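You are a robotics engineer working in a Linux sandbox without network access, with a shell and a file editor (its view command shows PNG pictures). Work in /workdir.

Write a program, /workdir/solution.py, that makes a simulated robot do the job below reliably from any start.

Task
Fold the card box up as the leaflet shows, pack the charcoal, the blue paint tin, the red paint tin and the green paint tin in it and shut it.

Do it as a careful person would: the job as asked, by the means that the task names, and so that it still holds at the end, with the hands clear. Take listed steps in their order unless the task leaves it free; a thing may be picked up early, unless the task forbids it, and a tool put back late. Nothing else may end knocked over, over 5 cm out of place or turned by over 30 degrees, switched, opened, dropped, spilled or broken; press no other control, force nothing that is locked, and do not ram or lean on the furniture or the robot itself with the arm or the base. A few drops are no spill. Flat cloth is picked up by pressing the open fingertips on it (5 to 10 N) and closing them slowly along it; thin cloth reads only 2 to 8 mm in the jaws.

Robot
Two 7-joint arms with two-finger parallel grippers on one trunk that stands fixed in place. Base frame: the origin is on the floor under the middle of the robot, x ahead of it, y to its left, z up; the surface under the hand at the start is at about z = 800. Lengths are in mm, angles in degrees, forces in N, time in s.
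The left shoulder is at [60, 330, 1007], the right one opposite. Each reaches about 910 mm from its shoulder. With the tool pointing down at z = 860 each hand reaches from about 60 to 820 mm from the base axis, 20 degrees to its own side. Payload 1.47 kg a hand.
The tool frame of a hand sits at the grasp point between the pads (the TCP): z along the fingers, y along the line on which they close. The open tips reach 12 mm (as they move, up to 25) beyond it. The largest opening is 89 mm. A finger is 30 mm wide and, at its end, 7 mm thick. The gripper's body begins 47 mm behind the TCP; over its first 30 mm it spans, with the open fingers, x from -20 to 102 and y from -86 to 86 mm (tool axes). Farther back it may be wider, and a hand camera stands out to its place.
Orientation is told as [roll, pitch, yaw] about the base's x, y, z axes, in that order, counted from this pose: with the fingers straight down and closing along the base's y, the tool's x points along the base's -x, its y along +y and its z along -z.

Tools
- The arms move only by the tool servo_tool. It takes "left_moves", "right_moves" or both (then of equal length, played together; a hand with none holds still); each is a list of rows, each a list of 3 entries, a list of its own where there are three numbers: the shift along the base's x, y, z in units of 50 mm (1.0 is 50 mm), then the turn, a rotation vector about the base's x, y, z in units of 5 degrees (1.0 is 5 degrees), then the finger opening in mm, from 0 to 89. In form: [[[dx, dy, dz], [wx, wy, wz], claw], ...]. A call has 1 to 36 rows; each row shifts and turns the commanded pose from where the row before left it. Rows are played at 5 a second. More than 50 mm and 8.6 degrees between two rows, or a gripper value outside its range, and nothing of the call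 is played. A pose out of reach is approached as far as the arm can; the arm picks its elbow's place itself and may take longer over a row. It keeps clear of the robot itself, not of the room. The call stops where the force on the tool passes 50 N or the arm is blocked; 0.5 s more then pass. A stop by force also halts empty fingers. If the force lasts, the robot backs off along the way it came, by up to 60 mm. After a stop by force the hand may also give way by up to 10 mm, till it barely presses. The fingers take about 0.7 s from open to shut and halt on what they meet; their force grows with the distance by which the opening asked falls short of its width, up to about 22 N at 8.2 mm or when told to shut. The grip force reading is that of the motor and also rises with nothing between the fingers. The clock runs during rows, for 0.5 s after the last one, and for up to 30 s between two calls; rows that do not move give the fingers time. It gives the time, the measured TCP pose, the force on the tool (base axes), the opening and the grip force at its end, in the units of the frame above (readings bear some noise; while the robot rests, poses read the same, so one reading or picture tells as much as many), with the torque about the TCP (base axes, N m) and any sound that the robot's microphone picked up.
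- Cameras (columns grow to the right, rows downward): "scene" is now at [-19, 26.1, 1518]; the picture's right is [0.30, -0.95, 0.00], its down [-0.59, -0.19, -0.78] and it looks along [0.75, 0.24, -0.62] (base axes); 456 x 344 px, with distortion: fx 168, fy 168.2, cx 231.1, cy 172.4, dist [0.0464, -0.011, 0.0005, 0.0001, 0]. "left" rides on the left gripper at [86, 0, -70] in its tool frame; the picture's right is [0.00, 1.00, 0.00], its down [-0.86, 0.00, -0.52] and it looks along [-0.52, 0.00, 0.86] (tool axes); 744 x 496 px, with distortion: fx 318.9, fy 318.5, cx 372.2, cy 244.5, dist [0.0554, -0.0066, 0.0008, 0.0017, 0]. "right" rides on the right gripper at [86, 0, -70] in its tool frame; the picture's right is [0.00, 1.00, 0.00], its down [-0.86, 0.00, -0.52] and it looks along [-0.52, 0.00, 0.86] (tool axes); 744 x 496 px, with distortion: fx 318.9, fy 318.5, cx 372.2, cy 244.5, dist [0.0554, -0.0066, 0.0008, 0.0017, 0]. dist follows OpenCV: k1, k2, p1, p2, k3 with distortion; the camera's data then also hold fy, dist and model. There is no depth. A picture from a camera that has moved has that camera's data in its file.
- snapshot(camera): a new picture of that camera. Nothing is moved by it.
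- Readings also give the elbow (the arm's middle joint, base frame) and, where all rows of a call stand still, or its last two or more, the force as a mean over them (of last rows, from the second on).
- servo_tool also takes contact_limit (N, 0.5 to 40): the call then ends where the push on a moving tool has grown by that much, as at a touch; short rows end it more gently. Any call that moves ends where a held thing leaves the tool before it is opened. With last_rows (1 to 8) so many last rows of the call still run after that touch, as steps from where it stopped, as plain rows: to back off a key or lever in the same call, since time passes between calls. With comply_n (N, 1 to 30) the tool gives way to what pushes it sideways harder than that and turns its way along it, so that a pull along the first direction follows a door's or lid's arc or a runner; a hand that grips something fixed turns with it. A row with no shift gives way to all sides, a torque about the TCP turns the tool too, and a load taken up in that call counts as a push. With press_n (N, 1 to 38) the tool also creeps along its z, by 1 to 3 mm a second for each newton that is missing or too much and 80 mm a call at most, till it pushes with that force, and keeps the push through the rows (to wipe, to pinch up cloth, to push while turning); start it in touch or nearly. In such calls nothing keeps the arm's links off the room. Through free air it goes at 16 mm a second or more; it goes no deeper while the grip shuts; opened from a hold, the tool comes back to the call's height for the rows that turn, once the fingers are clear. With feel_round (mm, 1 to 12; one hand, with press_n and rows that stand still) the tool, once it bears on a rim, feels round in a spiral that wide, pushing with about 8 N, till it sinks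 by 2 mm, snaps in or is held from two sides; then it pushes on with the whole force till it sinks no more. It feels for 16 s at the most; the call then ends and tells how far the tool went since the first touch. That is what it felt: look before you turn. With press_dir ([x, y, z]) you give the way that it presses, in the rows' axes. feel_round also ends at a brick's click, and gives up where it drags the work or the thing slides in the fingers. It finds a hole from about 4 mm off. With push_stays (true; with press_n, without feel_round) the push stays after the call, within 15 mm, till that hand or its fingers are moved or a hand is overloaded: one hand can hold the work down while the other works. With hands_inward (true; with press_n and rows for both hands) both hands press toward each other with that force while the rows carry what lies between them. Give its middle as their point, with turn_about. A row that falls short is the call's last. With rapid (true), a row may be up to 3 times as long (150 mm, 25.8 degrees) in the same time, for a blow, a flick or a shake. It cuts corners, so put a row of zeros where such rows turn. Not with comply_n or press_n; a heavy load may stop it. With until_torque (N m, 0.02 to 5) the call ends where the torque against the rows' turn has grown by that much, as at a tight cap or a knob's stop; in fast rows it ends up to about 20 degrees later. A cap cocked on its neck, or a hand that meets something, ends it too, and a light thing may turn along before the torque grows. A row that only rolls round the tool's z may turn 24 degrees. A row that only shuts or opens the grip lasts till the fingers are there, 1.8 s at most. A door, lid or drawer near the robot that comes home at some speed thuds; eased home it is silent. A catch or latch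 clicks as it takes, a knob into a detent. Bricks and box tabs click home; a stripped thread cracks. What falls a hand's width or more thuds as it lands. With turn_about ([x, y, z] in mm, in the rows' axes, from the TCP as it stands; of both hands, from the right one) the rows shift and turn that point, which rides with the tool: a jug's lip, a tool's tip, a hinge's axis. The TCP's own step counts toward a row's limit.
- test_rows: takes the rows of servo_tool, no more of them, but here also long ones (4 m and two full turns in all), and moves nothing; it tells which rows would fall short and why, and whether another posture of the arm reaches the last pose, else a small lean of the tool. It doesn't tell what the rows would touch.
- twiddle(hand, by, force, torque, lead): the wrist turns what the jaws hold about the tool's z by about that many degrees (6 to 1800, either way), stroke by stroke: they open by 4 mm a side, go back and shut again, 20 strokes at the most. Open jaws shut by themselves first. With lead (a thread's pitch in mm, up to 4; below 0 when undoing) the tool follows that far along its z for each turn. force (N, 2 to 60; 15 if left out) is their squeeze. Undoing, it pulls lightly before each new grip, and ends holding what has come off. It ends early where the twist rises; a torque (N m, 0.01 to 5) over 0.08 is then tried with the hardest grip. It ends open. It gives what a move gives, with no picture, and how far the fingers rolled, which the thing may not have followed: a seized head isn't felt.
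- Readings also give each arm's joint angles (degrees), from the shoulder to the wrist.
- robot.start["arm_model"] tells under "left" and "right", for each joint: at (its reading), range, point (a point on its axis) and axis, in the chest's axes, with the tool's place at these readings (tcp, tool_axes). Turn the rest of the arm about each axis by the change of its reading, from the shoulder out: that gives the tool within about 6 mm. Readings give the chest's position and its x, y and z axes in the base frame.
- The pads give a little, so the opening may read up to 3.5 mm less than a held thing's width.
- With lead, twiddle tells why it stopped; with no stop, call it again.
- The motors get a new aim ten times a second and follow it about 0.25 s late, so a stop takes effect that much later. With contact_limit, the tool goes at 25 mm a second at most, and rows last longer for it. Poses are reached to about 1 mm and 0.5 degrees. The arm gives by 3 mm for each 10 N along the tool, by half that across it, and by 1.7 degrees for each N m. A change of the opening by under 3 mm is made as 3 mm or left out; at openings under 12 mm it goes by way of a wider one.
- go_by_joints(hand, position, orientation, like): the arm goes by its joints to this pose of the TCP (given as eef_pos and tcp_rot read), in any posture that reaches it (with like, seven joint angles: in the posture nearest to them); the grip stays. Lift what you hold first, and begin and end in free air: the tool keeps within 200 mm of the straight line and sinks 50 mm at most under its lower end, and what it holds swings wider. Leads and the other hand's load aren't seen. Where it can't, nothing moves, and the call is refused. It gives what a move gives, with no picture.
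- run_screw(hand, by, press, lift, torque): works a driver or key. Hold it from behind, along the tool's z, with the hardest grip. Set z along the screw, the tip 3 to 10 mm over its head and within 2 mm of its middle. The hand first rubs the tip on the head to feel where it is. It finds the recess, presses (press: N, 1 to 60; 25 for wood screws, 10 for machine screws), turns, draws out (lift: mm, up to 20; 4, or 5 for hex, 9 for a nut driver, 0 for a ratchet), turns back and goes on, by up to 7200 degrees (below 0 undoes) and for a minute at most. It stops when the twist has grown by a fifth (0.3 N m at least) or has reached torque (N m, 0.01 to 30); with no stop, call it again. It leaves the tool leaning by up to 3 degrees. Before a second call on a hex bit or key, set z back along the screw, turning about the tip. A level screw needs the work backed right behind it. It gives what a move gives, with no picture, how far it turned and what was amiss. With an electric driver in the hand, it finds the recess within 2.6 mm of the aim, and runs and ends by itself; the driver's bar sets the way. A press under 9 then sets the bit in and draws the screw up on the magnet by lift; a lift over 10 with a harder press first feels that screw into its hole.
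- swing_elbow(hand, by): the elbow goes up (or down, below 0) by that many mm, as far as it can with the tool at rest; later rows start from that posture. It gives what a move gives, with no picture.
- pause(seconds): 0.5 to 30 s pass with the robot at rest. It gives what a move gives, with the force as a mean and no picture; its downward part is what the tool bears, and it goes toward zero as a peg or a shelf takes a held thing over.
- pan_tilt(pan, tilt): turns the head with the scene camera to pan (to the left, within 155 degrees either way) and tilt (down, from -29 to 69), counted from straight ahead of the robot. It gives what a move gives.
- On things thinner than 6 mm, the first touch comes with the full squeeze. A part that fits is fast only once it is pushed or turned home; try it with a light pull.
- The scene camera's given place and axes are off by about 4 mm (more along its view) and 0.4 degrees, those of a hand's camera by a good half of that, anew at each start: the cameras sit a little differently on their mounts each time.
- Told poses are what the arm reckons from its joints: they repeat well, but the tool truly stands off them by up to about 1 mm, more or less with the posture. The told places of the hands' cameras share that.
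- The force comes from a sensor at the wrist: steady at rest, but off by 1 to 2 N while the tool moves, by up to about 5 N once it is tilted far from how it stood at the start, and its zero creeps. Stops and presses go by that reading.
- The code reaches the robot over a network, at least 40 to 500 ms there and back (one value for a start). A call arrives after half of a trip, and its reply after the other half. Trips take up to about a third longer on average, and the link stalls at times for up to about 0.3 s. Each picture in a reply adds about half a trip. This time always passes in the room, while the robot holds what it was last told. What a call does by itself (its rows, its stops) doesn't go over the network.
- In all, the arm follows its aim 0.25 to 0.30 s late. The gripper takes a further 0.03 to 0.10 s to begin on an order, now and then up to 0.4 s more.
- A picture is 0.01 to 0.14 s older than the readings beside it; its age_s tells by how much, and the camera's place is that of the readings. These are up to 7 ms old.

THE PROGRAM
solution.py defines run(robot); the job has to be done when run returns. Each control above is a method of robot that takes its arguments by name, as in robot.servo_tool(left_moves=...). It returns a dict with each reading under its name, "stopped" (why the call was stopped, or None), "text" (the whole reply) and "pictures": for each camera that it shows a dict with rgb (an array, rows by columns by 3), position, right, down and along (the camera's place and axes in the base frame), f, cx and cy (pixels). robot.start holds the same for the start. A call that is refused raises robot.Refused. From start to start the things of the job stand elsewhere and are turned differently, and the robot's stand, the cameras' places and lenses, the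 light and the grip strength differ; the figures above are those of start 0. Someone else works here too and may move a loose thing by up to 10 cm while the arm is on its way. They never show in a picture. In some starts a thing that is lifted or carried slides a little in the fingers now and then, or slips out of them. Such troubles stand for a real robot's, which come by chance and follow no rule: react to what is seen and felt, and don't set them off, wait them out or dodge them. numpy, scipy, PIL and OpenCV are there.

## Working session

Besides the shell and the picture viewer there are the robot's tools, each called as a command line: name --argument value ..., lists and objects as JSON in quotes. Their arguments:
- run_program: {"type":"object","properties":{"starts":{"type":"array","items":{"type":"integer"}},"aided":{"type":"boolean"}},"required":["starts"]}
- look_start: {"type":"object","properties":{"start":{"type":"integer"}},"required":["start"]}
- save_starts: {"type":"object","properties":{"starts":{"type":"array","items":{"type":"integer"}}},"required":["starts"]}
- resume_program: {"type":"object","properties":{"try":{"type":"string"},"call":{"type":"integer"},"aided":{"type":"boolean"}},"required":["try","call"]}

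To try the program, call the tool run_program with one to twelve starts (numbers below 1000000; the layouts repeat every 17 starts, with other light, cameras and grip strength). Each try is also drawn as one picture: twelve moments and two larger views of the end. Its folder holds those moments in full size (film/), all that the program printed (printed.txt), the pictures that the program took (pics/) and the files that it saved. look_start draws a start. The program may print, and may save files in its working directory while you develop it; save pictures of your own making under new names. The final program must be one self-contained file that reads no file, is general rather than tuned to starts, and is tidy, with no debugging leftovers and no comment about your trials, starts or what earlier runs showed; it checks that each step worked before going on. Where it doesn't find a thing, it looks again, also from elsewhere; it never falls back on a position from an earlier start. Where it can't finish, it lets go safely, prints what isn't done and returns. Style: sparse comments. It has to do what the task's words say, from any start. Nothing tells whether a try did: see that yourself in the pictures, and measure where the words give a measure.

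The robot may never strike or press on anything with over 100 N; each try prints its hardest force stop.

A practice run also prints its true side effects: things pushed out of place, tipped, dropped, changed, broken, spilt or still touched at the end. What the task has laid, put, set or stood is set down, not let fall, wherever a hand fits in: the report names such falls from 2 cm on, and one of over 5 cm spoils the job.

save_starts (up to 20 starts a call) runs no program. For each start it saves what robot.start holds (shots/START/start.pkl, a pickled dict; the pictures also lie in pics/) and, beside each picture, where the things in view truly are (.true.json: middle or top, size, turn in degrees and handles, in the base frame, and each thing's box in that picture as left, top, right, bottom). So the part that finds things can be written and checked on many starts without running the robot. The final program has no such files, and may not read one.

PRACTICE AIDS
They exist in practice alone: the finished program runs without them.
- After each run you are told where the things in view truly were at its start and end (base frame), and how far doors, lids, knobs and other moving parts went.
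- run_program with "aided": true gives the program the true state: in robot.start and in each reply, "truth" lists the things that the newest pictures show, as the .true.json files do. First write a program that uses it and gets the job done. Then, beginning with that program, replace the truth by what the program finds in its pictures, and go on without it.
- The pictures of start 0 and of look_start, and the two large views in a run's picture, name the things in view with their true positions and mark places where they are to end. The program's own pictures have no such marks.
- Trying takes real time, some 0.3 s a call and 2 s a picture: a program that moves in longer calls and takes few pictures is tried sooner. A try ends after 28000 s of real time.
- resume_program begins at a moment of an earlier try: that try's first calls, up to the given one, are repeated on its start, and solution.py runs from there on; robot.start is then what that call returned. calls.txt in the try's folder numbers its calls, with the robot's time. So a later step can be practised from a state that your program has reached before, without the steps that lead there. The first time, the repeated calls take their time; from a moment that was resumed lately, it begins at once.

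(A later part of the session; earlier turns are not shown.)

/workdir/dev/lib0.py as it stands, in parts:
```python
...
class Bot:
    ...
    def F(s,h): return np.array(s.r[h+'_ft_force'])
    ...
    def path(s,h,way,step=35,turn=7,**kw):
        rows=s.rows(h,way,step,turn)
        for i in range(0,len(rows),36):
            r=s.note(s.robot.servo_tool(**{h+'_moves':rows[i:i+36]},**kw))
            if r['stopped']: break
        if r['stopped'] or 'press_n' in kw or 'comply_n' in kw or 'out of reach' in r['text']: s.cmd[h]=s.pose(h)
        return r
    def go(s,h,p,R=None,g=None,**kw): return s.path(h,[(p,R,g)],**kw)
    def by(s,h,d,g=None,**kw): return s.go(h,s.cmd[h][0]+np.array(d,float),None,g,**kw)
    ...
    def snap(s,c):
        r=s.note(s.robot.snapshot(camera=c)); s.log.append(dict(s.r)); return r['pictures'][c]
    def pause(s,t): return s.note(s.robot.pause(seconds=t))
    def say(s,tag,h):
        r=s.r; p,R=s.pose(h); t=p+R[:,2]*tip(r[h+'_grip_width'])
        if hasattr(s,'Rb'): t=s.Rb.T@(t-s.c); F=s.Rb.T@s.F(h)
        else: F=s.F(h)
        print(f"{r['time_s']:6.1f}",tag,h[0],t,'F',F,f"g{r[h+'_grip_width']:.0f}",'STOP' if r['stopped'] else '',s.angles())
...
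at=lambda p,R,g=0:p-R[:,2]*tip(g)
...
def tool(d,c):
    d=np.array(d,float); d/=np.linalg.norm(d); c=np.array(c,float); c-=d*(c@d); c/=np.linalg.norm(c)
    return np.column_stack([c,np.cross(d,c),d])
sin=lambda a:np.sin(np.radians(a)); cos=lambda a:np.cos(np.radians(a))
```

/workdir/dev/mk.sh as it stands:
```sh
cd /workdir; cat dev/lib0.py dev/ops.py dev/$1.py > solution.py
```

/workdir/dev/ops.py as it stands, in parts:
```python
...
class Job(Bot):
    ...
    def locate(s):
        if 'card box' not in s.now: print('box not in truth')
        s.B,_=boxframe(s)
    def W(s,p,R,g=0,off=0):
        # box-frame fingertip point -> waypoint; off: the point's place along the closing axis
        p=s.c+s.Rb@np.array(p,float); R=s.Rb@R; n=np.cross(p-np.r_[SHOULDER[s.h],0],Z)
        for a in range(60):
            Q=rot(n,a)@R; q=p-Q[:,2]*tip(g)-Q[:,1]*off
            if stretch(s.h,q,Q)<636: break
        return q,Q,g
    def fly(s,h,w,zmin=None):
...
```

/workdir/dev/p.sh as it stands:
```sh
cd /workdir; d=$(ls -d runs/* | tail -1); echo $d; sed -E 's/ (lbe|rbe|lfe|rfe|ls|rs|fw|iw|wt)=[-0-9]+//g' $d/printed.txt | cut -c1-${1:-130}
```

resume_program --try "runs/040_start5" --call 167 --aided true

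```text
start 5: the program ran to its end; ended at 466 s after 17 calls; force stops 0; side effects: paint parcel left side is still touched; picture: runs/041_start5/film.png
truly, at the start (base frame, mm): card box middle [488.0, 195.0, 801.0], turned -1.0 degrees; charcoal middle [533.0, -293.0, 819.0], turned -12.0 degrees; card box inside top [488.0, 197.0, 803.0], turned -1.0 degrees; blue paint tin middle [551.0, -91.0, 819.0], turned -25.0 degrees; red paint tin middle [602.0, -169.0, 819.0], turned -10.0 degrees; green paint tin middle [519.0, -211.0, 819.0], turned 5.0 degrees; card box left side middle [371.0, 198.0, 801.0], turned to 0.0 degrees (shut 90.0, open 0.0); card box left front ear middle [368.0, 90.0, 801.0], turned to -0.0 degrees (shut 90.0, open 0.0); goods board middle [559.0, -197.0, 804.0], turned -15.0 degrees; card box front wall middle [485.0, 88.0, 801.0], turned to -0.0 degrees (shut 90.0, open 0.0); card box wall top middle [485.0, 59.0, 801.0], turned to -0.0 degrees (shut 90.0, open 0.0); card box left back ear middle [374.0, 305.0, 801.0], turned to 0.0 degrees (shut 90.0, open 0.0); card box inner wall middle [484.0, 31.0, 801.0], turned to -0.0 degrees (shut 90.0, open 0.0); card box back wall middle [491.0, 302.0, 801.0], turned to -0.0 degrees (shut 90.0, open 0.0); card box right side middle [605.0, 192.0, 801.0], turned to 0.0 degrees (shut 90.0, open 0.0); card box right front ear middle [602.0, 85.0, 801.0], turned to -0.0 degrees (shut 90.0, open 0.0)
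truly, at the end (base frame, mm): card box middle [489.0, 191.0, 802.0], turned -3.0 degrees; charcoal middle [533.0, -293.0, 819.0], turned -12.0 degrees; card box inside top [489.0, 192.0, 804.0], turned -3.0 degrees; blue paint tin middle [551.0, -91.0, 819.0], turned -25.0 degrees; green paint tin middle [519.0, -211.0, 819.0], turned 5.0 degrees; card box left side middle [398.0, 195.0, 827.0], turned to 90.5 degrees (shut 90.0, open 0.0); card box left front ear middle [423.0, 116.0, 827.0], turned to 89.6 degrees (shut 90.0, open 0.0); card box left back ear middle [430.0, 273.0, 827.0], turned to 87.4 degrees (shut 90.0, open 0.0); card box wall top middle [485.0, 112.0, 854.0], turned to 80.9 degrees (shut 90.0, open 0.0); card box inner wall middle [485.0, 116.0, 829.0], turned to 98.2 degrees (shut 90.0, open 0.0); card box front wall middle [485.0, 109.0, 828.0], turned to 89.5 degrees (shut 90.0, open 0.0); card box back wall middle [494.0, 296.0, 812.0], turned to 23.4 degrees (shut 90.0, open 0.0); card box right front ear middle [547.0, 109.0, 828.0], turned to 89.6 degrees (shut 90.0, open 0.0); card box right side middle [580.0, 186.0, 828.0], turned to 90.0 degrees (shut 90.0, open 0.0); card box right back ear middle [556.0, 267.0, 828.0], turned to 86.6 degrees (shut 90.0, open 0.0); card box left lid wing middle [411.0, 391.0, 869.0], turned to 88.1 degrees (shut 90.0, open 0.0)
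truly, parts that move: card box left side turns from 90 (shut) to 0 (open) degrees: 0 at the start, 0 to 91.5 on the way, 90.5 at the end; card box left front ear turns from 90 (shut) to 0 (open) degrees: -0 at the start, -0 to 89.6 on the way, 89.6 at the end; card box front wall turns from 90 (shut) to 0 (open) degrees: -0 at the start, -0 to 89.5 on the way, 89.5 at the end; card box wall top turns from 90 (shut) to 0 (open) degrees: -0 at the start, -0 to 80.9 on the way, 80.9 at the end; card box left back ear turns from 90 (shut) to 0 (open) degrees: 0 at the start, 0 to 88.8 on the way, 87.4 at the end; card box inner wall turns from 90 (shut) to 0 (open) degrees: -0 at the start, -0 to 98.2 on the way, 98.2 at the end; card box back wall turns from 90 (shut) to 0 (open) degrees: -0 at the start, -0 to 74.1 on the way, 23.4 at the end; card box right side turns from 90 (shut) to 0 (open) degrees: 0 at the start, 0 to 90 on the way, 90 at the end
   resync right [ -6.6  -5.6 -37.6] [-1.1 -1.2 -1.9]
 437.6 pinch r [-91.2 -14.9  30.7] F [-0.4  0.2  0.4] g3  fw=90 iw=98 lbe=87 lfe=90 ls=90 lf=80 rfe=90 wt=81 box 489 191 802 -3 t0
 445.9 pinch l [ 86.5 245.7  15.9] F [-0.3  0.3 -0.8] g3  fw=90 iw=98 lbe=87 lfe=90 ls=90 lf=80 rfe=90 wt=81 box 489 191 802 -3 t0
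 447.6 up20 l [ 86.8 231.8  70.8] F [-0.3  0.6 -1.3] g3  bw=12 fw=90 iw=98 lbe=87 lfe=90 ls=91 l=8 lf=80 rfe=90 wt=81 box 489 190 805 -3 t2
 449.4 up40 l [ 86.9 198.7 118.5] F [ 1.1  2.3 -0.7] g3  bw=30 fw=90 iw=98 lbe=88 lfe=90 ls=92 l=11 lf=80 rbe=86 wt=81 box 489 189 805 -4 t2
 451.1 up60 l [ 86.8 152.1 151.7] F [0.8 2.5 0.6] g3  bw=51 fw=90 iw=98 lbe=88 lfe=90 ls=91 l=9 lf=80 rbe=87 wt=81 box 489 189 804 -4 t1
 452.8 up80 l [ 86.4  96.6 166.6] F [0.4 2.3 1.5] g3  bw=74 fw=90 iw=98 lbe=89 lfe=90 llw*=88 ls=91 l=7 lf=80 wt=81 box 489 189 803 -4 t1
 458.4 held l [ 86.6  96.2 166.5] F [0.4 2.5 1.7] g3  bw=74 fw=90 iw=98 lbe=89 lfe=90 llw*=88 ls=90 l=6 lf=80 wt=81 box 489 189 803 -4 t1
 461.4 off l [ 86.9  48.8 204.8] F [0.2 1.1 1.7] g30  bw=23 fw=90 iw=98 lbe=87 lfe=90 ls=90 rbe=87 rfe=90 rs=90 wt=81 box 489 191 802 -3 t0
 464.1 off l [ 86.8  49.1 204.8] F [-0.1  1.   1.3] g30  bw=23 fw=90 iw=98 lbe=87 lfe=90 ls=90 rbe=87 rfe=90 rs=90 wt=81 box 489 191 802 -3 t0
```

```bash
cd /workdir; cat > dev/e6.py <<'EOF'
def run(robot):
    s=Job(robot); h=s.h='left'; T=55
    R=tool([0,-sin(T),-cos(T)],-Y)
    def P(a,b,r=120,x=0,out=0):
        al=a+b; u=lambda t:np.array([0,cos(t),sin(t)]); n=u(al+90)
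        return s.W(np.array([x,81.5,1.5])+51*u(a)+r*u(al)-n*(1.5+out+15*abs(sin(al+T))),R,0)
    s.fly(h,s.W([0,370,200],R,0),950)
    s.path(h,[s.W([0,350,60],R),s.W([0,290,45],R)],step=25); s.say('under',h)
    for a0 in (20,40,60): s.path(h,[P(a,0,np.interp(a,[20,60],[150,120])) for a in np.arange(a0+5,a0+21,5)]); s.say(f'up{a0+20}',h)
    s.path(h,[P(a,0) for a in (85,90)]); s.say('up90',h)
    s.path(h,[P(90,b) for b in np.arange(5,31,5)]); s.say('lid30',h)
    s.pause(3); s.say('lid30',h)
    s.snap('right')
    for b in (40,50,55,60): s.path(h,[P(90,b)],step=10); s.say(f'lid{b}',h)
    s.snap('right');s.snap('left')
EOF
sh dev/mk.sh e6; sed -i 's/ (lbe|rbe|lfe|rfe|ls|rs|fw|iw|wt)=/ (lbe|rbe|lfe|rfe|fw|iw|wt)=/' dev/p.sh
```

```text
(no output)
```

resume_program --try "runs/041_start5" --call 183 --aided true

```text
start 5: the program ran to its end; ended at 489 s after 15 calls; force stops 1, the hardest at 58 N; side effects: paint parcel lid is still touched; paint parcel left dust is still touched; paint parcel left side is still touched; picture: runs/042_start5/film.png
truly, at the start (base frame, mm): card box middle [488.0, 195.0, 801.0], turned -1.0 degrees; charcoal middle [533.0, -293.0, 819.0], turned -12.0 degrees; card box inside top [488.0, 197.0, 803.0], turned -1.0 degrees; blue paint tin middle [551.0, -91.0, 819.0], turned -25.0 degrees; red paint tin middle [602.0, -169.0, 819.0], turned -10.0 degrees; green paint tin middle [519.0, -211.0, 819.0], turned 5.0 degrees; card box left side middle [371.0, 198.0, 801.0], turned to 0.0 degrees (shut 90.0, open 0.0); card box left front ear middle [368.0, 90.0, 801.0], turned to -0.0 degrees (shut 90.0, open 0.0); goods board middle [559.0, -197.0, 804.0], turned -15.0 degrees; card box front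 wall middle [485.0, 88.0, 801.0], turned to -0.0 degrees (shut 90.0, open 0.0); card box wall top middle [485.0, 59.0, 801.0], turned to -0.0 degrees (shut 90.0, open 0.0); card box left back ear middle [374.0, 305.0, 801.0], turned to 0.0 degrees (shut 90.0, open 0.0); card box inner wall middle [484.0, 31.0, 801.0], turned to -0.0 degrees (shut 90.0, open 0.0); card box back wall middle [491.0, 302.0, 801.0], turned to -0.0 degrees (shut 90.0, open 0.0); card box right side middle [605.0, 192.0, 801.0], turned to 0.0 degrees (shut 90.0, open 0.0); card box right front ear middle [602.0, 85.0, 801.0], turned to -0.0 degrees (shut 90.0, open 0.0)
truly, at the end (base frame, mm): card box middle [497.0, 169.0, 802.0], turned -8.0 degrees; charcoal middle [533.0, -293.0, 819.0], turned -12.0 degrees; card box inside top [497.0, 171.0, 803.0], turned -8.0 degrees; blue paint tin middle [551.0, -91.0, 819.0], turned -25.0 degrees; red paint tin middle [602.0, -169.0, 819.0], turned -10.0 degrees; green paint tin middle [519.0, -211.0, 819.0], turned 5.0 degrees; card box left side middle [405.0, 181.0, 828.0], turned to 88.4 degrees (shut 90.0, open 0.0); card box lid middle [503.0, 215.0, 918.0], turned to 35.5 degrees (shut 90.0, open 0.0); card box lid flap middle [495.0, 157.0, 976.0], turned to 80.1 degrees (shut 90.0, open 0.0); card box left front ear middle [424.0, 100.0, 829.0], turned to 90.0 degrees (shut 90.0, open 0.0); card box left lid wing middle [397.0, 225.0, 919.0], turned to 10.5 degrees (shut 90.0, open 0.0); card box left back ear middle [444.0, 256.0, 828.0], turned to 89.2 degrees (shut 90.0, open 0.0); card box right lid wing middle [587.0, 186.0, 911.0], turned to 88.2 degrees (shut 90.0, open 0.0); card box inner wall middle [487.0, 95.0, 829.0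], turned to 98.2 degrees (shut 90.0, open 0.0); card box back wall middle [508.0, 252.0, 827.0], turned to 85.6 degrees (shut 90.0, open 0.0); card box right back ear middle [570.0, 239.0, 827.0], turned to 89.3 degrees (shut 90.0, open 0.0)
truly, parts that move: card box left side turns from 90 (shut) to 0 (open) degrees: 0 at the start, 0 to 91.5 on the way, 88.4 at the end; card box left front ear turns from 90 (shut) to 0 (open) degrees: -0 at the start, -0 to 90 on the way, 90 at the end; card box front wall turns from 90 (shut) to 0 (open) degrees: -0 at the start, -0 to 89.5 on the way, 89.5 at the end; card box wall top turns from 90 (shut) to 0 (open) degrees: -0 at the start, -0 to -0 on the way, -0 at the end; card box left back ear turns from 90 (shut) to 0 (open) degrees: 0 at the start, 0 to 90 on the way, 89.2 at the end; card box inner wall turns from 90 (shut) to 0 (open) degrees: -0 at the start, -0 to 98.2 on the way, 98.2 at the end; card box back wall turns from 90 (shut) to 0 (open) degrees: -0 at the start, -0 to 90.5 on the way, 85.6 at the end; card box right side turns from 90 (shut) to 0 (open) degrees: 0 at the start, 0 to 90 on the way, 90 at the end
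 472.9 under l [ -0.7 290.5  44.8] F [-1.4  0.1 -0.6] g0  bw=23 lbe=87 llw*=88 ls=90 l=-2 lf=80 rlw*=88 rs=90 box 489 191 802 -3 t0
 474.3 up40 l [ -0.8 234.3 107.9] F [-1.2 -0.1 -1. ] g0  bw=40 lbe=87 llw*=88 ls=90 lf=80 rlw*=88 rs=90 box 489 191 802 -3 t0
 475.8 up60 l [ -0.6 179.5 141.6] F [-1.5  0.6 -0.7] g0  bw=57 lbe=88 llw*=88 ls=90 l=4 lf=80 rlw*=88 rs=90 box 489 190 802 -3 t0
 477.3 up80 l [ -1.1 123.2 167.4] F [-1.   0.6 -1.1] g0  bw=75 lbe=89 llw*=88 ls=90 l=7 lf=80 rlw*=88 rs=90 box 489 191 803 -3 t1
 478.3 up90 l [ -1.   91.6 172.4] F [-1.3  0.7 -1. ] g0  bw=85 lbe=89 llw*=88 ls=90 l=7 lf=80 rlw*=88 rs=90 box 489 191 803 -3 t1
 480.2 lid30 l [  9.2  41.3 168.5] F [11.2 21.8 12.6] g0  bw=90 lbe=90 llw*=82 ls=92 l=12 lf=80 rlw*=88 rs=90 box 491 171 802 -10 t0
 483.9 lid30 l [  7.2  37.4 167.4] F [ 9.  17.5 12.2] g0  bw=90 lbe=90 llw*=77 ls=92 l=13 lf=80 rlw*=88 rs=90 box 488 169 801 -11 t0
 485.4 lid40 l [  4.7  14.  153.1] F [ 3.7 10.8  9.5] g0  bw=90 fw=90 iw=98 lbe=90 llw*=10 ls=90 l=28 lf=80 rbe=90 rlw*=88 rs=90 box 490 173 802 -10 t0
 486.5 lid50 l [  5.9   8.8 151.4] F [-1.9 21.1 27.2] g0  bw=90 fw=90 iw=98 lbe=90 llw*=9 ls=90 l=29 lf=80 rbe=90 rlw*=88 rs=90 box 491 171 801 -10 t0
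 487.3 lid55 l [  7.5   5.5 149.8] F [-3.3 25.9 36.6] g0  bw=89 fw=90 iw=98 lbe=90 llw*=9 ls=90 l=32 lf=80 rbe=90 rlw*=88 rs=90 box 493 169 801 -10 t0
   STOPPED: stopped in row 1 (left hand): the force on the tool passed its limit at 58 N (the readings are from after the stop); the commanded pose is now the measured one
 488.4 lid60 l [ 10.3   8.5 150.1] F [0.7 5.7 0.1] g0 STOP bw=86 fw=90 iw=98 lbe=89 llw*=10 ls=88 l=36 lf=80 rbe=89 rlw*=88 rs=90 box 497 169 802 -7 t0
```

```bash
cd /workdir; cat > dev/e6.py <<'EOF'
def run(robot):
    s=Job(robot); h=s.h='left'
    s.fly(h,(np.array([400,520,1100.]),tool(-Z,X),0))
    h=s.h='right'
    s.path(h,[(None,None,40)]*2); s.by(h,Z*100+s.Rb@Y*-40)
    s.fly(h,(np.array([450,-150,1000.]),tool(-Z,X),89)); s.snap('scene'); s.locate()
    for name,w,to in (('charcoal',36,(0,45)),('blue paint tin',48,(53,-22)),('red paint tin',48,(0,-22)),('green paint tin',48,(-53,-22))):
        t=s.th[name]; p=np.array([*t['centre'][:2],809.]); yaw=t['yaw'] if w==36 else 0
        R=tool(-Z,[cos(yaw),sin(yaw),0])
        s.fly(h,(at(p+Z*110,R,w+24),R,w+24))
        s.path(h,[(at(p+Z*5,R,w),R,w+24)],step=25); s.path(h,[(None,None,None)]*3); f0=s.F(h)
        s.path(h,[(None,None,w-5)]*3); s.say('grip',h)
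        s.by(h,Z*120); s.pause(1); print(name,'weight',s.F(h)-f0,s.r[h+'_grip_width'])
        R=tool(-Z,X)
        q=s.W([*to,110],R,w); s.fly(h,(q[0],q[1],w-5))
        q=s.W([*to,16],R,w); s.go(h,q[0],q[1],step=25)
        s.by(h,-Z*14,contact_limit=3); s.say('down',h)
        s.path(h,[(None,None,w+6)]*2); s.by(h,Z*110); print(s.Rb.T@(s.now[name]['centre']-s.c),s.now[name]['tilt'])
    s.snap('right')
EOF
sh dev/mk.sh e6
```

```text
(no output)
```

resume_program --try "runs/041_start5" --call 183 --aided true

```text
start 5: the program ran to its end; ended at 555 s after 51 calls; force stops 0; side effects: blue paint tin was dropped, not set down; blue paint tin was let fall 8 cm into its place; picture: runs/043_start5/film.png
truly, at the start (base frame, mm): card box middle [488.0, 195.0, 801.0], turned -1.0 degrees; charcoal middle [533.0, -293.0, 819.0], turned -12.0 degrees; card box inside top [488.0, 197.0, 803.0], turned -1.0 degrees; blue paint tin middle [551.0, -91.0, 819.0], turned -25.0 degrees; red paint tin middle [602.0, -169.0, 819.0], turned -10.0 degrees; green paint tin middle [519.0, -211.0, 819.0], turned 5.0 degrees; card box left side middle [371.0, 198.0, 801.0], turned to 0.0 degrees (shut 90.0, open 0.0); card box left front ear middle [368.0, 90.0, 801.0], turned to -0.0 degrees (shut 90.0, open 0.0); goods board middle [559.0, -197.0, 804.0], turned -15.0 degrees; card box front wall middle [485.0, 88.0, 801.0], turned to -0.0 degrees (shut 90.0, open 0.0); card box wall top middle [485.0, 59.0, 801.0], turned to -0.0 degrees (shut 90.0, open 0.0); card box left back ear middle [374.0, 305.0, 801.0], turned to 0.0 degrees (shut 90.0, open 0.0); card box inner wall middle [484.0, 31.0, 801.0], turned to -0.0 degrees (shut 90.0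, open 0.0); card box back wall middle [491.0, 302.0, 801.0], turned to -0.0 degrees (shut 90.0, open 0.0); card box right side middle [605.0, 192.0, 801.0], turned to 0.0 degrees (shut 90.0, open 0.0); card box right front ear middle [602.0, 85.0, 801.0], turned to -0.0 degrees (shut 90.0, open 0.0)
truly, at the end (base frame, mm): card box middle [489.0, 191.0, 801.0], turned -3.0 degrees; charcoal middle [489.0, 235.0, 813.0], turned -4.0 degrees; card box inside top [489.0, 193.0, 803.0], turned -3.0 degrees; blue paint tin middle [552.0, -91.0, 819.0], turned -33.0 degrees; red paint tin middle [488.0, 170.0, 813.0], turned -13.0 degrees; green paint tin middle [435.0, 171.0, 813.0], turned 2.0 degrees; card box wall top middle [485.0, 113.0, 853.0], turned to 80.9 degrees (shut 90.0, open 0.0); card box left side middle [397.0, 196.0, 827.0], turned to 90.5 degrees (shut 90.0, open 0.0); card box inner wall middle [485.0, 116.0, 828.0], turned to 98.2 degrees (shut 90.0, open 0.0); card box front wall middle [484.0, 109.0, 827.0], turned to 89.5 degrees (shut 90.0, open 0.0); card box left back ear middle [430.0, 274.0, 827.0], turned to 87.4 degrees (shut 90.0, open 0.0); card box right side middle [580.0, 186.0, 827.0], turned to 90.0 degrees (shut 90.0, open 0.0); card box back wall middle [494.0, 296.0, 812.0], turned to 23.6 degrees (shut 90.0, open 0.0); card box right back ear middle [556.0, 267.0, 827.0], turned to 86.6 degrees (shut 90.0, open 0.0); card box left lid wing middle [411.0, 391.0, 870.0], turned to 88.1 degrees (shut 90.0, open 0.0); card box lid flap middle [502.0, 457.0, 899.0], turned to 80.1 degrees (shut 90.0, open 0.0)
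truly, parts that move: card box left side turns from 90 (shut) to 0 (open) degrees: 0 at the start, 0 to 90.5 on the way, 90.5 at the end; card box left front ear turns from 90 (shut) to 0 (open) degrees: -0 at the start, -0 to 89.6 on the way, 89.6 at the end; card box front wall turns from 90 (shut) to 0 (open) degrees: -0 at the start, -0 to 89.5 on the way, 89.5 at the end; card box wall top turns from 90 (shut) to 0 (open) degrees: -0 at the start, -0 to 80.9 on the way, 80.9 at the end; card box left back ear turns from 90 (shut) to 0 (open) degrees: 0 at the start, 0 to 87.4 on the way, 87.4 at the end; card box inner wall turns from 90 (shut) to 0 (open) degrees: -0 at the start, -0 to 98.2 on the way, 98.2 at the end; card box back wall turns from 90 (shut) to 0 (open) degrees: -0 at the start, -0 to 23.6 on the way, 23.6 at the end; card box right side turns from 90 (shut) to 0 (open) degrees: 0 at the start, 0 to 90 on the way, 90 at the end
 481.8 grip r [  69.6 -480.9   14.4] F [-0.   0.2  0.3] g35  llw*=88 l=-2 lf=80 rlw*=88 box 489 191 801 -3 t0
charcoal weight [ 0.  -0.2  0. ] 35.1
   resync right [ 1.4 -0.6  2.3] [-0.1 -0.1 -0.1]
   STOPPED: stopped in row 1 (right hand): the force on the tool changed by as much as was asked; the commanded pose now lies on the row's line, as far along as the tool got
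 493.4 down r [-1.1 44.7  8.9] F [ 0.1 -0.3  0.4] g35 STOP bw=24 fw=90 iw=98 lbe=87 lfe=90 ls=90 l=-2 rbe=87 rs=90 wt=81 box 489 191 801 -3 t0
[-2.3 43.9 13. ] 0
 503.7 grip r [  77.  -278.8   14.4] F [-0.   0.3  0.2] g48  fw=90 iw=98 lfe=90 llw*=88 ls=90 l=-2 lf=80 rs=90 wt=81 box 489 191 801 -3 t0
   STOPPED: stopped in row 4 (right hand): the held thing left the tool; the commanded pose is now the measured one
   !! heard: thud
blue paint tin weight [-0.2 -0.2 -0.3] 42.8
   STOPPED: stopped in row 1 (right hand): the force on the tool changed by as much as was asked; the commanded pose now lies on the row's line, as far along as the tool got
 513.5 down r [ 52.4 -22.3   4.1] F [0.4 0.3 1. ] g43 STOP bw=24 fw=90 iw=98 lbe=87 lfe=90 ls=90 rbe=87 rlw*=88 rs=90 wt=81 box 489 191 801 -3 t0
[  77.7 -278.3   19. ] 0
 523.1 grip r [ 132.1 -353.4   13.5] F [-0.1  0.3  0.2] g48  fw=90 iw=98 llw*=88 l=-2 lf=80 wt=81 box 489 191 801 -3 t0
red paint tin weight [-0.3 -0.2 -0.8] 48.1
   STOPPED: stopped in row 1 (right hand): the force on the tool changed by as much as was asked; the commanded pose now lies on the row's line, as far along as the tool got
 531.6 down r [  0.4 -21.    7.2] F [-0.   0.3  0.5] g48 STOP bw=24 fw=90 iw=98 lbe=87 lfe=90 ls=90 l=-2 rbe=87 rs=90 wt=81 box 489 191 801 -3 t0
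[  0.1 -21.   13. ] 0
 541.5 grip r [  50.4 -400.3   13.7] F [-0.1 -0.   0.3] g48  fw=90 iw=98 llw*=88 l=-2 lf=80 rlw*=88 wt=81 box 489 191 801 -3 t0
green paint tin weight [ 0.   0.1 -0.5] 48.1
   STOPPED: stopped in row 1 (right hand): the force on the tool changed by as much as was asked; the commanded pose now lies on the row's line, as far along as the tool got
 551.5 down r [-53.4 -22.6   7.7] F [-0.   0.1  0.9] g48 STOP bw=24 fw=90 iw=98 lbe=87 lfe=90 llw*=88 ls=90 rbe=87 rs=90 wt=81 box 489 191 801 -3 t0
[-52.9 -22.8  13. ] 0
```

```bash
cd /workdir; tail -2 runs/043_start5/calls.txt; cat > dev/e6.py <<'EOF'
def run(robot):
    s=Job(robot); h=s.h='right'
    s.fly(h,(np.array([450,-150,1000.]),tool(-Z,X),89)); s.snap('scene'); s.locate()
    for name,w,to in (('blue paint tin',48,(53,-22)),):
        t=s.th[name]; p=np.array([*t['centre'][:2],809.]); yaw=t['yaw'] if w==36 else 0
        R=tool(-Z,[cos(yaw),sin(yaw),0])
        s.fly(h,(at(p+Z*110,R,w+24),R,w+24))
        s.path(h,[(at(p+Z*5,R,w),R,w+24)],step=25); s.path(h,[(None,None,None)]*3); f0=s.F(h)
        s.path(h,[(None,None,w-5)]*3); s.say('grip',h)
        s.by(h,Z*120); s.pause(1); print(name,'weight',s.F(h)-f0,s.r[h+'_grip_width'])
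        R=tool(-Z,X)
        q=s.W([*to,110],R,w); s.fly(h,(q[0],q[1],w-5))
        q=s.W([*to,16],R,w); s.go(h,q[0],q[1],step=25)
        s.by(h,-Z*14,contact_limit=3); s.say('down',h)
        s.path(h,[(None,None,w+6)]*2); s.by(h,Z*110); print(s.Rb.T@(s.now[name]['centre']-s.c),s.now[name]['tilt'])
    R=tool(-Z,X)
    s.fly(h,s.W([0,-78,110],R,26)); s.path(h,[s.W([0,-78,34],R,26)],step=25); s.path(h,[(None,None,0)]*4); s.say('pinch',h); s.locate()
    h=s.h='left'; T=55
    R=tool([0,-sin(T),-cos(T)],-Y)
    def P(a,b,r=120,x=0,out=0):
        al=a+b; u=lambda t:np.array([0,cos(t),sin(t)]); n=u(al+90)
        return s.W(np.array([x,81.5,1.5])+51*u(a)+r*u(al)-n*(1.5+out+15*abs(sin(al+T))),R,0)
    s.fly(h,s.W([0,370,200],R,0),950)
    s.path(h,[s.W([0,350,60],R),s.W([0,290,45],R)],step=25); s.say('under',h)
    s.path(h,[P(a,0,np.interp(a,[20,60],[150,120])) for a in np.arange(25,91,5)]); s.say('up90',h)
    for b in (10,20,25,30): s.path(h,[P(90,b)],step=10); s.say(f'lid{b}',h)
    s.pause(3); s.say('lid30',h)
    s.snap('right'); s.snap('scene')
EOF
sh dev/mk.sh e6
```

```text
233 554.2 s servo_tool
234 554.4 s snapshot
```

resume_program --try "runs/043_start5" --call 234 --aided true

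```text
start 5: the program ran to its end; ended at 600 s after 26 calls; force stops 0; side effects: paint parcel front is still touched; paint parcel inner is still touched; paint parcel lid is still touched; paint parcel flap is still touched; picture: runs/044_start5/film.png
truly, at the start (base frame, mm): card box middle [488.0, 195.0, 801.0], turned -1.0 degrees; charcoal middle [533.0, -293.0, 819.0], turned -12.0 degrees; card box inside top [488.0, 197.0, 803.0], turned -1.0 degrees; blue paint tin middle [551.0, -91.0, 819.0], turned -25.0 degrees; red paint tin middle [602.0, -169.0, 819.0], turned -10.0 degrees; green paint tin middle [519.0, -211.0, 819.0], turned 5.0 degrees; card box left side middle [371.0, 198.0, 801.0], turned to 0.0 degrees (shut 90.0, open 0.0); card box left front ear middle [368.0, 90.0, 801.0], turned to -0.0 degrees (shut 90.0, open 0.0); goods board middle [559.0, -197.0, 804.0], turned -15.0 degrees; card box front wall middle [485.0, 88.0, 801.0], turned to -0.0 degrees (shut 90.0, open 0.0); card box wall top middle [485.0, 59.0, 801.0], turned to -0.0 degrees (shut 90.0, open 0.0); card box left back ear middle [374.0, 305.0, 801.0], turned to 0.0 degrees (shut 90.0, open 0.0); card box inner wall middle [484.0, 31.0, 801.0], turned to -0.0 degrees (shut 90.0, open 0.0); card box back wall middle [491.0, 302.0, 801.0], turned to -0.0 degrees (shut 90.0, open 0.0); card box right side middle [605.0, 192.0, 801.0], turned to 0.0 degrees (shut 90.0, open 0.0); card box right front ear middle [602.0, 85.0, 801.0], turned to -0.0 degrees (shut 90.0, open 0.0)
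truly, at the end (base frame, mm): card box middle [490.0, 190.0, 801.0], turned -3.0 degrees; charcoal middle [491.0, 234.0, 813.0], turned -4.0 degrees; card box inside top [490.0, 191.0, 803.0], turned -3.0 degrees; blue paint tin middle [542.0, 165.0, 813.0], turned -31.0 degrees; red paint tin middle [489.0, 168.0, 813.0], turned -13.0 degrees; green paint tin middle [436.0, 170.0, 813.0], turned 5.0 degrees; card box wall top middle [486.0, 111.0, 853.0], turned to 80.7 degrees (shut 90.0, open 0.0); card box inner wall middle [486.0, 114.0, 828.0], turned to 99.7 degrees (shut 90.0, open 0.0); card box front wall middle [486.0, 108.0, 827.0], turned to 89.6 degrees (shut 90.0, open 0.0); card box lid middle [492.0, 234.0, 920.0], turned to 27.8 degrees (shut 90.0, open 0.0); card box lid flap middle [489.0, 178.0, 982.0], turned to 77.3 degrees (shut 90.0, open 0.0); card box right front ear middle [548.0, 108.0, 827.0], turned to 89.6 degrees (shut 90.0, open 0.0); card box right lid wing middle [579.0, 211.0, 914.0], turned to 88.2 degrees (shut 90.0, open 0.0); card box left lid wing middle [404.0, 220.0, 914.0], turned to 88.1 degrees (shut 90.0, open 0.0); card box right side middle [581.0, 185.0, 827.0], turned to 90.0 degrees (shut 90.0, open 0.0); card box left side middle [399.0, 194.0, 827.0], turned to 90.5 degrees (shut 90.0, open 0.0)
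truly, parts that move: card box left side turns from 90 (shut) to 0 (open) degrees: 0 at the start, 0 to 90.5 on the way, 90.5 at the end; card box left front ear turns from 90 (shut) to 0 (open) degrees: -0 at the start, -0 to 89.6 on the way, 89.6 at the end; card box front wall turns from 90 (shut) to 0 (open) degrees: -0 at the start, -0 to 89.9 on the way, 89.6 at the end; card box wall top turns from 90 (shut) to 0 (open) degrees: -0 at the start, -0 to 81 on the way, 80.7 at the end; card box left back ear turns from 90 (shut) to 0 (open) degrees: 0 at the start, 0 to 87.4 on the way, 87.3 at the end; card box inner wall turns from 90 (shut) to 0 (open) degrees: -0 at the start, -0 to 99.7 on the way, 99.7 at the end; card box back wall turns from 90 (shut) to 0 (open) degrees: -0 at the start, -0 to 90.5 on the way, 90.5 at the end; card box right side turns from 90 (shut) to 0 (open) degrees: 0 at the start, 0 to 90 on the way, 90 at the end
 565.3 grip r [ 54.1 -22.5  14.5] F [0.2 0.3 0. ] g48  bw=24 fw=90 iw=98 lbe=87 ls=90 l=-2 rbe=87 rlw*=88 rs=90 wt=81 box 489 191 801 -3 t0
blue paint tin weight [ 0.  -0.1 -0.7] 48.1
   STOPPED: stopped in row 1 (right hand): the force on the tool changed by as much as was asked; the commanded pose now lies on the row's line, as far along as the tool got
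 572.1 down r [ 53.3 -21.5  14.3] F [0.2 0.1 0.2] g48 STOP bw=24 fw=90 iw=98 lbe=87 ls=90 l=-2 rbe=87 rlw*=88 rs=90 wt=81 box 489 191 801 -3 t0
[ 53.2 -21.2  13. ] 0
 580.7 pinch r [  0.4 -78.4  34.9] F [-0.1  0.2  0.2] g10  bw=24 fw=90 iw=99 lbe=87 llw*=88 ls=90 lf=80 rbe=87 rs=90 wt=81 box 489 191 801 -3 t0
 587.0 under l [ -0.  288.8  44.5] F [-1.4  0.2 -0.6] g0  fw=90 iw=100 llw*=88 ls=90 l=-2 lf=80 rbe=86 rlw*=88 rs=90 wt=81 box 489 191 802 -3 t0
 590.6 up90 l [  0.8  90.8 172.1] F [-1.2  1.1 -0.6] g0  bw=85 fw=90 iw=99 llw*=88 ls=90 l=7 lf=80 rlw*=88 rs=90 wt=81 box 489 191 802 -3 t0
 592.1 lid10 l [  0.1  68.2 171.5] F [-1.5  1.  -0.3] g0  bw=90 fw=90 iw=100 llw*=88 ls=90 l=10 lf=80 rlw*=88 rs=90 wt=81 box 489 191 802 -3 t0
 593.4 lid20 l [  0.5  45.7 166.4] F [-1.6  1.4 -0.7] g0  bw=90 fw=90 iw=100 llw*=88 ls=90 l=20 lf=80 rlw*=88 rs=90 wt=81 box 489 191 802 -3 t0
 594.4 lid25 l [  0.6  34.2 162.5] F [-1.6  1.1 -0.4] g0  bw=90 fw=90 iw=100 llw*=88 ls=90 l=25 lf=80 rlw*=88 rs=90 wt=81 box 489 191 802 -3 t0
 595.5 lid30 l [  2.   27.4 159.6] F [-2.3  7.3  3.4] g0  bw=90 fw=90 iw=100 llw*=88 ls=90 l=28 lf=78 rlw*=88 rs=90 wt=81 box 490 190 801 -3 t0
 599.1 lid30 l [  2.   27.2 159.5] F [-2.2  6.7  3.3] g0  bw=90 fw=90 iw=100 llw*=88 ls=90 l=28 lf=77 rlw*=88 rs=90 wt=81 box 490 190 801 -3 t0
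```

```bash
cd /workdir; tail -2 runs/044_start5/calls.txt; cat > dev/e6.py <<'EOF'
def run(robot):
    s=Job(robot); h=s.h='left'; T=55
    RL=tool([0,-sin(T),-cos(T)],-Y)
    def P(a,b,r=120,x=0,out=0):
        al=a+b; u=lambda t:np.array([0,cos(t),sin(t)]); n=u(al+90)
        return s.W(np.array([x,81.5,1.5])+51*u(a)+r*u(al)-n*(1.5+out+15*abs(sin(al+T))),RL,0)
    s.path(h,[P(90,12)]); s.say('back',h)
    h=s.h='right'; R=tool(-Z,X)
    s.path(h,[(None,None,26)]*2); s.path(h,[s.W([0,-78,62],R,26),s.W([0,-140,80],R,26)],step=15); s.say('free',h)
    R=tool([0,sin(50),-cos(50)],Y)
    s.fly(h,s.W([0,-130,40],R,60)); s.path(h,[s.W([0,-93,25],R,60)],step=10); s.say('stop',h); s.locate()
    h=s.h='left'
    for b in (20,30,40,50,55,60,65,70,73,76): 
        s.path(h,[P(90,b)],step=10); s.say(f'lid{b}',h)
        if np.linalg.norm(s.F(h))>8: break
    s.snap('right'); s.snap('scene')
EOF
sh dev/mk.sh e6
```

```text
259 599.3 s snapshot
260 599.5 s snapshot
```

resume_program --try "runs/044_start5" --call 260 --aided true

```text
start 5: the program ran to its end; ended at 621 s after 18 calls; force stops 0; side effects: paint parcel front is still touched; paint parcel lid is still touched; picture: runs/045_start5/film.png
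truly, at the start (base frame, mm): card box middle [488.0, 195.0, 801.0], turned -1.0 degrees; charcoal middle [533.0, -293.0, 819.0], turned -12.0 degrees; card box inside top [488.0, 197.0, 803.0], turned -1.0 degrees; blue paint tin middle [551.0, -91.0, 819.0], turned -25.0 degrees; red paint tin middle [602.0, -169.0, 819.0], turned -10.0 degrees; green paint tin middle [519.0, -211.0, 819.0], turned 5.0 degrees; card box left side middle [371.0, 198.0, 801.0], turned to 0.0 degrees (shut 90.0, open 0.0); card box left front ear middle [368.0, 90.0, 801.0], turned to -0.0 degrees (shut 90.0, open 0.0); goods board middle [559.0, -197.0, 804.0], turned -15.0 degrees; card box front wall middle [485.0, 88.0, 801.0], turned to -0.0 degrees (shut 90.0, open 0.0); card box wall top middle [485.0, 59.0, 801.0], turned to -0.0 degrees (shut 90.0, open 0.0); card box left back ear middle [374.0, 305.0, 801.0], turned to 0.0 degrees (shut 90.0, open 0.0); card box inner wall middle [484.0, 31.0, 801.0], turned to -0.0 degrees (shut 90.0, open 0.0); card box back wall middle [491.0, 302.0, 801.0], turned to -0.0 degrees (shut 90.0, open 0.0); card box right side middle [605.0, 192.0, 801.0], turned to 0.0 degrees (shut 90.0, open 0.0); card box right front ear middle [602.0, 85.0, 801.0], turned to -0.0 degrees (shut 90.0, open 0.0)
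truly, at the end (base frame, mm): card box middle [489.0, 191.0, 801.0], turned -3.0 degrees; charcoal middle [489.0, 235.0, 813.0], turned -4.0 degrees; card box inside top [489.0, 192.0, 803.0], turned -3.0 degrees; red paint tin middle [488.0, 169.0, 813.0], turned -13.0 degrees; green paint tin middle [435.0, 171.0, 813.0], turned 5.0 degrees; card box front wall middle [484.0, 109.0, 827.0], turned to 89.5 degrees (shut 90.0, open 0.0); card box wall top middle [484.0, 112.0, 853.0], turned to 80.5 degrees (shut 90.0, open 0.0); card box inner wall middle [484.0, 116.0, 829.0], turned to 98.5 degrees (shut 90.0, open 0.0); card box lid middle [489.0, 197.0, 868.0], turned to 77.7 degrees (shut 90.0, open 0.0); card box lid flap middle [484.0, 112.0, 865.0], turned to 73.9 degrees (shut 90.0, open 0.0); card box left front ear middle [422.0, 116.0, 827.0], turned to 89.6 degrees (shut 90.0, open 0.0); card box left lid wing middle [401.0, 194.0, 850.0], turned to 88.4 degrees (shut 90.0, open 0.0); card box right lid wing middle [576.0, 185.0, 850.0], turned to 88.2 degrees (shut 90.0, open 0.0); card box left side middle [397.0, 196.0, 827.0], turned to 90.5 degrees (shut 90.0, open 0.0); card box right side middle [580.0, 186.0, 827.0], turned to 90.0 degrees (shut 90.0, open 0.0); card box back wall middle [493.0, 272.0, 827.0], turned to 90.5 degrees (shut 90.0, open 0.0)
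truly, parts that move: card box left side turns from 90 (shut) to 0 (open) degrees: 0 at the start, 0 to 90.5 on the way, 90.5 at the end; card box left front ear turns from 90 (shut) to 0 (open) degrees: -0 at the start, -0 to 89.6 on the way, 89.6 at the end; card box front wall turns from 90 (shut) to 0 (open) degrees: -0 at the start, -0 to 90 on the way, 89.5 at the end; card box wall top turns from 90 (shut) to 0 (open) degrees: -0 at the start, -0 to 81 on the way, 80.5 at the end; card box left back ear turns from 90 (shut) to 0 (open) degrees: 0 at the start, 0 to 90 on the way, 90 at the end; card box inner wall turns from 90 (shut) to 0 (open) degrees: -0 at the start, -0 to 99.7 on the way, 98.5 at the end; card box back wall turns from 90 (shut) to 0 (open) degrees: -0 at the start, -0 to 90.5 on the way, 90.5 at the end; card box right side turns from 90 (shut) to 0 (open) degrees: 0 at the start, 0 to 90 on the way, 90 at the end
 600.8 back l [ -1.7  60.6 169.6] F [-1.3  0.7 -1. ] g0  bw=86 fw=90 iw=100 lfe=90 llw*=88 ls=90 l=20 lf=78 rbe=89 wt=81 box 489 191 802 -3 t0
 604.2 free r [  -0.8 -138.6   79.9] F [0.1 0.2 0.1] g26  bw=86 fw=90 iw=98 lbe=89 lfe=90 llw*=88 l=20 lf=78 rbe=89 wt=80 box 489 191 801 -3 t0
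   resync right [-0.3  1.8  1.3] [-0.4 -0.6 -0.4]
 610.2 stop r [  0.1 -93.4  23.5] F [0.1 0.2 0.2] g60  bw=86 fw=90 iw=98 lfe=90 llw*=88 ls=90 l=20 lf=78 rbe=89 wt=80 box 489 191 801 -3 t0
 611.2 lid20 l [ -1.7  42.6 164.7] F [-1.3  0.5 -0.4] g0  bw=90 fw=90 iw=98 lbe=90 lfe=90 llw*=88 ls=90 l=22 lf=78 wt=80 box 489 191 801 -3 t0
 612.5 lid30 l [ -2.1  20.9 155.6] F [-1.6  1.1 -0.5] g0  bw=90 fw=90 iw=98 lbe=90 lfe=90 llw*=88 ls=90 l=32 lf=78 wt=80 box 489 191 801 -3 t0
 613.8 lid40 l [ -2.1   3.4 143.9] F [-1.2  0.9  0.2] g0  bw=90 fw=90 iw=98 lbe=90 lfe=90 llw*=88 ls=90 l=42 lf=78 wt=80 box 488 191 801 -3 t0
 614.9 lid50 l [ -2.2 -10.7 131.9] F [-2.1  1.1  0.2] g0  bw=90 fw=90 iw=98 lbe=90 lfe=90 llw*=88 ls=90 l=52 lf=78 wt=80 box 488 191 801 -3 t0
 615.7 lid55 l [ -1.8 -15.6 124.3] F [-0.4  0.5  0.3] g0  bw=90 fw=90 iw=98 lbe=90 lfe=90 llw*=88 ls=90 l=57 lf=78 wt=80 box 488 191 801 -3 t0
 616.7 lid60 l [ -2.1 -22.2 117.1] F [-0.8  0.1  0.4] g0  bw=90 fw=90 iw=98 lbe=90 lfe=90 llw*=88 ls=90 l=62 lf=78 wt=80 box 488 191 801 -3 t0
 617.6 lid65 l [ -2.2 -26.3 108.9] F [-1.2  0.4 -0.1] g0  bw=90 fw=90 iw=98 lbe=90 lfe=90 llw*=88 ls=90 l=67 lf=78 wt=80 box 488 191 801 -3 t0
 618.5 lid70 l [ -2.2 -31.2 100.2] F [-0.9  0.6  0.1] g0  bw=90 fw=90 iw=98 lbe=90 lfe=90 llw*=88 ls=90 l=72 lf=78 wt=80 box 488 191 801 -3 t0
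 619.4 lid73 l [ -1.3 -33.4  95.5] F [-1.6  0.1 -0.3] g0  bw=90 fw=90 iw=98 lbe=90 lfe=90 llw*=88 ls=90 l=75 lf=78 wt=80 box 489 191 801 -3 t0
 620.2 lid76 l [ -1.6 -35.5  90.1] F [-1.   0.7  0.1] g0  bw=90 fw=90 iw=98 lbe=90 lfe=90 llw*=88 ls=90 l=78 lf=74 wt=80 box 489 191 801 -3 t0
```

```bash
cd /workdir; tail -1 runs/045_start5/calls.txt; cat > dev/e6.py <<'EOF'
def run(robot):
    s=Job(robot); h=s.h='left'; T=55
    RL=tool([0,-sin(T),-cos(T)],-Y)
    def P(a,b,r=120,x=0,out=0):
        al=a+b; u=lambda t:np.array([0,cos(t),sin(t)]); n=u(al+90)
        return s.W(np.array([x,81.5,1.5])+51*u(a)+r*u(al)-n*(1.5+out+15*abs(sin(al+T))),RL,0)
    s.path(h,[P(90,68)]); s.say('back',h)
    h=s.h='right'; R=tool([0,sin(50),-cos(50)],Y)
    s.path(h,[s.W([0,-120,30],R,60),s.W([0,-120,70],R,0),s.W([0,-100,68],R,0)],step=15); s.say('R',h)
    for y in (-92,-86,-82,-78): s.path(h,[s.W([0,y,68],R,0)],step=10); s.say('R',h)
    s.snap('right')
    h=s.h='left'
    for b in (72,75,78): 
        s.path(h,[P(90,b)],step=10); s.say(f'lid{b}',h)
    h=s.h='right'; s.path(h,[s.W([0,-120,75],R,0),s.W([0,-120,30],R,60),s.W([0,-93,25],R,60)],step=15); s.say('R',h)
    h=s.h='left'
    for b in (82,86,88,90,92): 
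        s.path(h,[P(90,b)],step=10); s.say(f'lid{b}',h)
        if np.linalg.norm(s.F(h))>8: break
    s.snap('left'); s.pause(5); s.say('held',h)
    s.by(h,Z*60); s.say('off',h); s.pause(3); s.say('off',h); s.snap('left'); s.snap('scene')
EOF
sh dev/mk.sh e6
```

```text
278 620.6 s snapshot
```

resume_program --try "runs/045_start5" --call 278 --aided true

```text
start 5: the program ran to its end; ended at 648 s after 22 calls; force stops 0; side effects: paint parcel front is still touched; picture: runs/046_start5/film.png
truly, at the start (base frame, mm): card box middle [488.0, 195.0, 801.0], turned -1.0 degrees; charcoal middle [533.0, -293.0, 819.0], turned -12.0 degrees; card box inside top [488.0, 197.0, 803.0], turned -1.0 degrees; blue paint tin middle [551.0, -91.0, 819.0], turned -25.0 degrees; red paint tin middle [602.0, -169.0, 819.0], turned -10.0 degrees; green paint tin middle [519.0, -211.0, 819.0], turned 5.0 degrees; card box left side middle [371.0, 198.0, 801.0], turned to 0.0 degrees (shut 90.0, open 0.0); card box left front ear middle [368.0, 90.0, 801.0], turned to -0.0 degrees (shut 90.0, open 0.0); goods board middle [559.0, -197.0, 804.0], turned -15.0 degrees; card box front wall middle [485.0, 88.0, 801.0], turned to -0.0 degrees (shut 90.0, open 0.0); card box wall top middle [485.0, 59.0, 801.0], turned to -0.0 degrees (shut 90.0, open 0.0); card box left back ear middle [374.0, 305.0, 801.0], turned to 0.0 degrees (shut 90.0, open 0.0); card box inner wall middle [484.0, 31.0, 801.0], turned to -0.0 degrees (shut 90.0, open 0.0); card box back wall middle [491.0, 302.0, 801.0], turned to -0.0 degrees (shut 90.0, open 0.0); card box right side middle [605.0, 192.0, 801.0], turned to 0.0 degrees (shut 90.0, open 0.0); card box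 right front ear middle [602.0, 85.0, 801.0], turned to -0.0 degrees (shut 90.0, open 0.0)
truly, at the end (base frame, mm): card box front wall middle [484.0, 110.0, 827.0], turned to 89.5 degrees (shut 90.0, open 0.0); card box wall top middle [484.0, 114.0, 853.0], turned to 80.6 degrees (shut 90.0, open 0.0); card box inner wall middle [485.0, 117.0, 829.0], turned to 98.5 degrees (shut 90.0, open 0.0); card box lid flap middle [485.0, 122.0, 843.0], turned to 90.1 degrees (shut 90.0, open 0.0); card box lid middle [489.0, 200.0, 858.0], turned to 88.6 degrees (shut 90.0, open 0.0); card box right lid wing middle [576.0, 191.0, 839.0], turned to 88.2 degrees (shut 90.0, open 0.0); card box left lid wing middle [401.0, 199.0, 839.0], turned to 88.2 degrees (shut 90.0, open 0.0); card box right side middle [580.0, 187.0, 827.0], turned to 90.0 degrees (shut 90.0, open 0.0); card box left side middle [397.0, 197.0, 827.0], turned to 90.5 degrees (shut 90.0, open 0.0); goods board middle [559.0, -197.0, 804.0], turned -15.0 degrees; box leaflet middle [810.0, 396.0, 933.0], turned -89.0 degrees; top plan chest drawer middle [691.0, -120.0, 532.0], slid to 0.0 (shut 0.0, open 613.0)
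truly, parts that move: card box left side turns from 90 (shut) to 0 (open) degrees: 0 at the start, 0 to 90.5 on the way, 90.5 at the end; card box left front ear turns from 90 (shut) to 0 (open) degrees: -0 at the start, -0 to -0 on the way, -0 at the end; card box front wall turns from 90 (shut) to 0 (open) degrees: -0 at the start, -0 to 90 on the way, 89.5 at the end; card box wall top turns from 90 (shut) to 0 (open) degrees: -0 at the start, -0 to 80.8 on the way, 80.6 at the end; card box left back ear turns from 90 (shut) to 0 (open) degrees: 0 at the start, 0 to 89.4 on the way, 89.4 at the end; card box inner wall turns from 90 (shut) to 0 (open) degrees: -0 at the start, -0 to 99.7 on the way, 98.5 at the end; card box back wall turns from 90 (shut) to 0 (open) degrees: -0 at the start, -0 to 90.5 on the way, 87.2 at the end; card box right side turns from 90 (shut) to 0 (open) degrees: 0 at the start, 0 to 90 on the way, 90 at the end
0  bw=89 fw=90 iw=98 llw*=88 l=70 lf=74 rfe=90 rlw*=88 rs=90 wt=80 box 489 191 801 -3 t0
 623.7 R r [   1.  -100.2   67.8] F [ 0.  -0.1  0.2] g0  bw=89 fw=90 iw=98 llw*=88 l=69 lf=74 rfe=90 rlw*=88 rs=90 wt=80 box 489 191 801 -3 t0
 624.5 R r [  0.6 -91.9  67.9] F [ 0.2 -0.4  0.2] g0  bw=89 fw=90 iw=98 llw*=88 l=69 lf=78 rfe=90 rlw*=88 rs=90 wt=80 box 489 191 801 -3 t0
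 625.4 R r [ -0.2 -86.2  68.1] F [-0.5 -0.6  0.3] g0  bw=89 fw=90 iw=98 llw*=88 l=70 lf=86 rfe=90 rlw*=88 rs=90 wt=80 box 489 191 801 -3 t0
 626.3 R r [  0.8 -82.6  68. ] F [-0.  -1.   0.3] g0  bw=89 fw=90 iw=98 llw*=88 l=70 lf=92 rfe=90 rlw*=88 rs=90 wt=80 box 489 191 801 -3 t0
 627.1 R r [  0.  -78.5  67.9] F [ 0.1 -1.2  0. ] g0  bw=89 fw=90 iw=98 llw*=88 l=70 lf=99 rfe=90 rlw*=88 rs=90 wt=80 box 489 191 801 -3 t0
 628.3 lid72 l [  0.3 -28.7  99.7] F [-1.7  1.5  0.4] g0  bw=89 fw=90 iw=98 llw*=88 ls=90 l=74 lf=99 rlw*=88 rs=90 wt=80 box 489 191 801 -3 t0
 629.1 lid75 l [  0.7 -30.9  95. ] F [-1.2  1.8  1.5] g0  bw=89 fw=90 iw=98 llw*=88 ls=90 l=76 lf=99 rlw*=88 rs=90 wt=80 box 489 191 801 -3 t0
 630.0 lid78 l [  0.4 -32.3  90.5] F [-1.6  2.9  2.7] g0  bw=89 fw=90 iw=98 llw*=88 ls=90 l=79 lf=97 rlw*=88 rs=90 wt=80 box 489 191 801 -3 t0
 632.5 R r [  0.6 -93.1  24.9] F [ 0.4 -0.3  0.1] g60  bw=89 fw=90 iw=98 llw*=88 ls=90 l=80 lf=96 rlw*=88 rs=90 wt=81 box 488 192 801 -3 t0
 633.4 lid82 l [  0.5 -35.5  81.5] F [-1.9  0.8  0.4] g0  bw=90 fw=90 iw=98 llw*=88 ls=90 l=83 lf=95 rlw*=88 rs=90 wt=81 box 488 192 801 -3 t0
 634.2 lid86 l [ -0.2 -37.6  73.8] F [-1.3  0.3 -0.3] g0  bw=90 fw=90 iw=98 llw*=88 ls=90 l=86 lf=93 rlw*=88 rs=90 wt=81 box 488 192 801 -3 t0
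 635.1 lid88 l [ -0.2 -37.9  70.6] F [-1.1  0.1  0. ] g0  bw=90 fw=90 iw=98 llw*=88 ls=90 l=88 lf=92 rlw*=88 rs=90 wt=81 box 488 192 801 -3 t0
 636.0 lid90 l [  0.1 -38.6  66.5] F [-1.   0.3 -0.1] g0  bw=90 fw=90 iw=98 llw*=88 ls=90 l=90 lf=90 rlw*=88 rs=90 wt=81 box 488 192 801 -3 t0
 636.8 lid92 l [ -0.1 -38.4  62.6] F [-1.5  0.3  0.4] g0  bw=90 fw=90 iw=98 llw*=88 ls=90 l=92 lf=88 rlw*=88 rs=90 wt=81 box 488 192 801 -3 t0
 642.7 held l [ -0.1 -38.4  62.6] F [-1.1  0.2 -0.1] g0  bw=90 fw=90 iw=98 llw*=88 ls=90 l=92 lf=88 rlw*=88 rs=90 wt=81 box 488 192 801 -3 t0
 643.8 off l [ -0.2 -38.6 122.6] F [-1.  -0.2 -0.9] g0  bw=87 fw=90 iw=98 llw*=88 ls=90 l=89 lf=90 rlw*=88 rs=90 wt=81 box 488 192 801 -3 t0
 647.5 off l [ -0.2 -39.  122.4] F [-1.4  0.1 -1. ] g0  bw=87 fw=90 iw=98 llw*=88 ls=90 l=89 lf=90 rlw*=88 rs=90 wt=81 box 488 192 801 -3 t0
```

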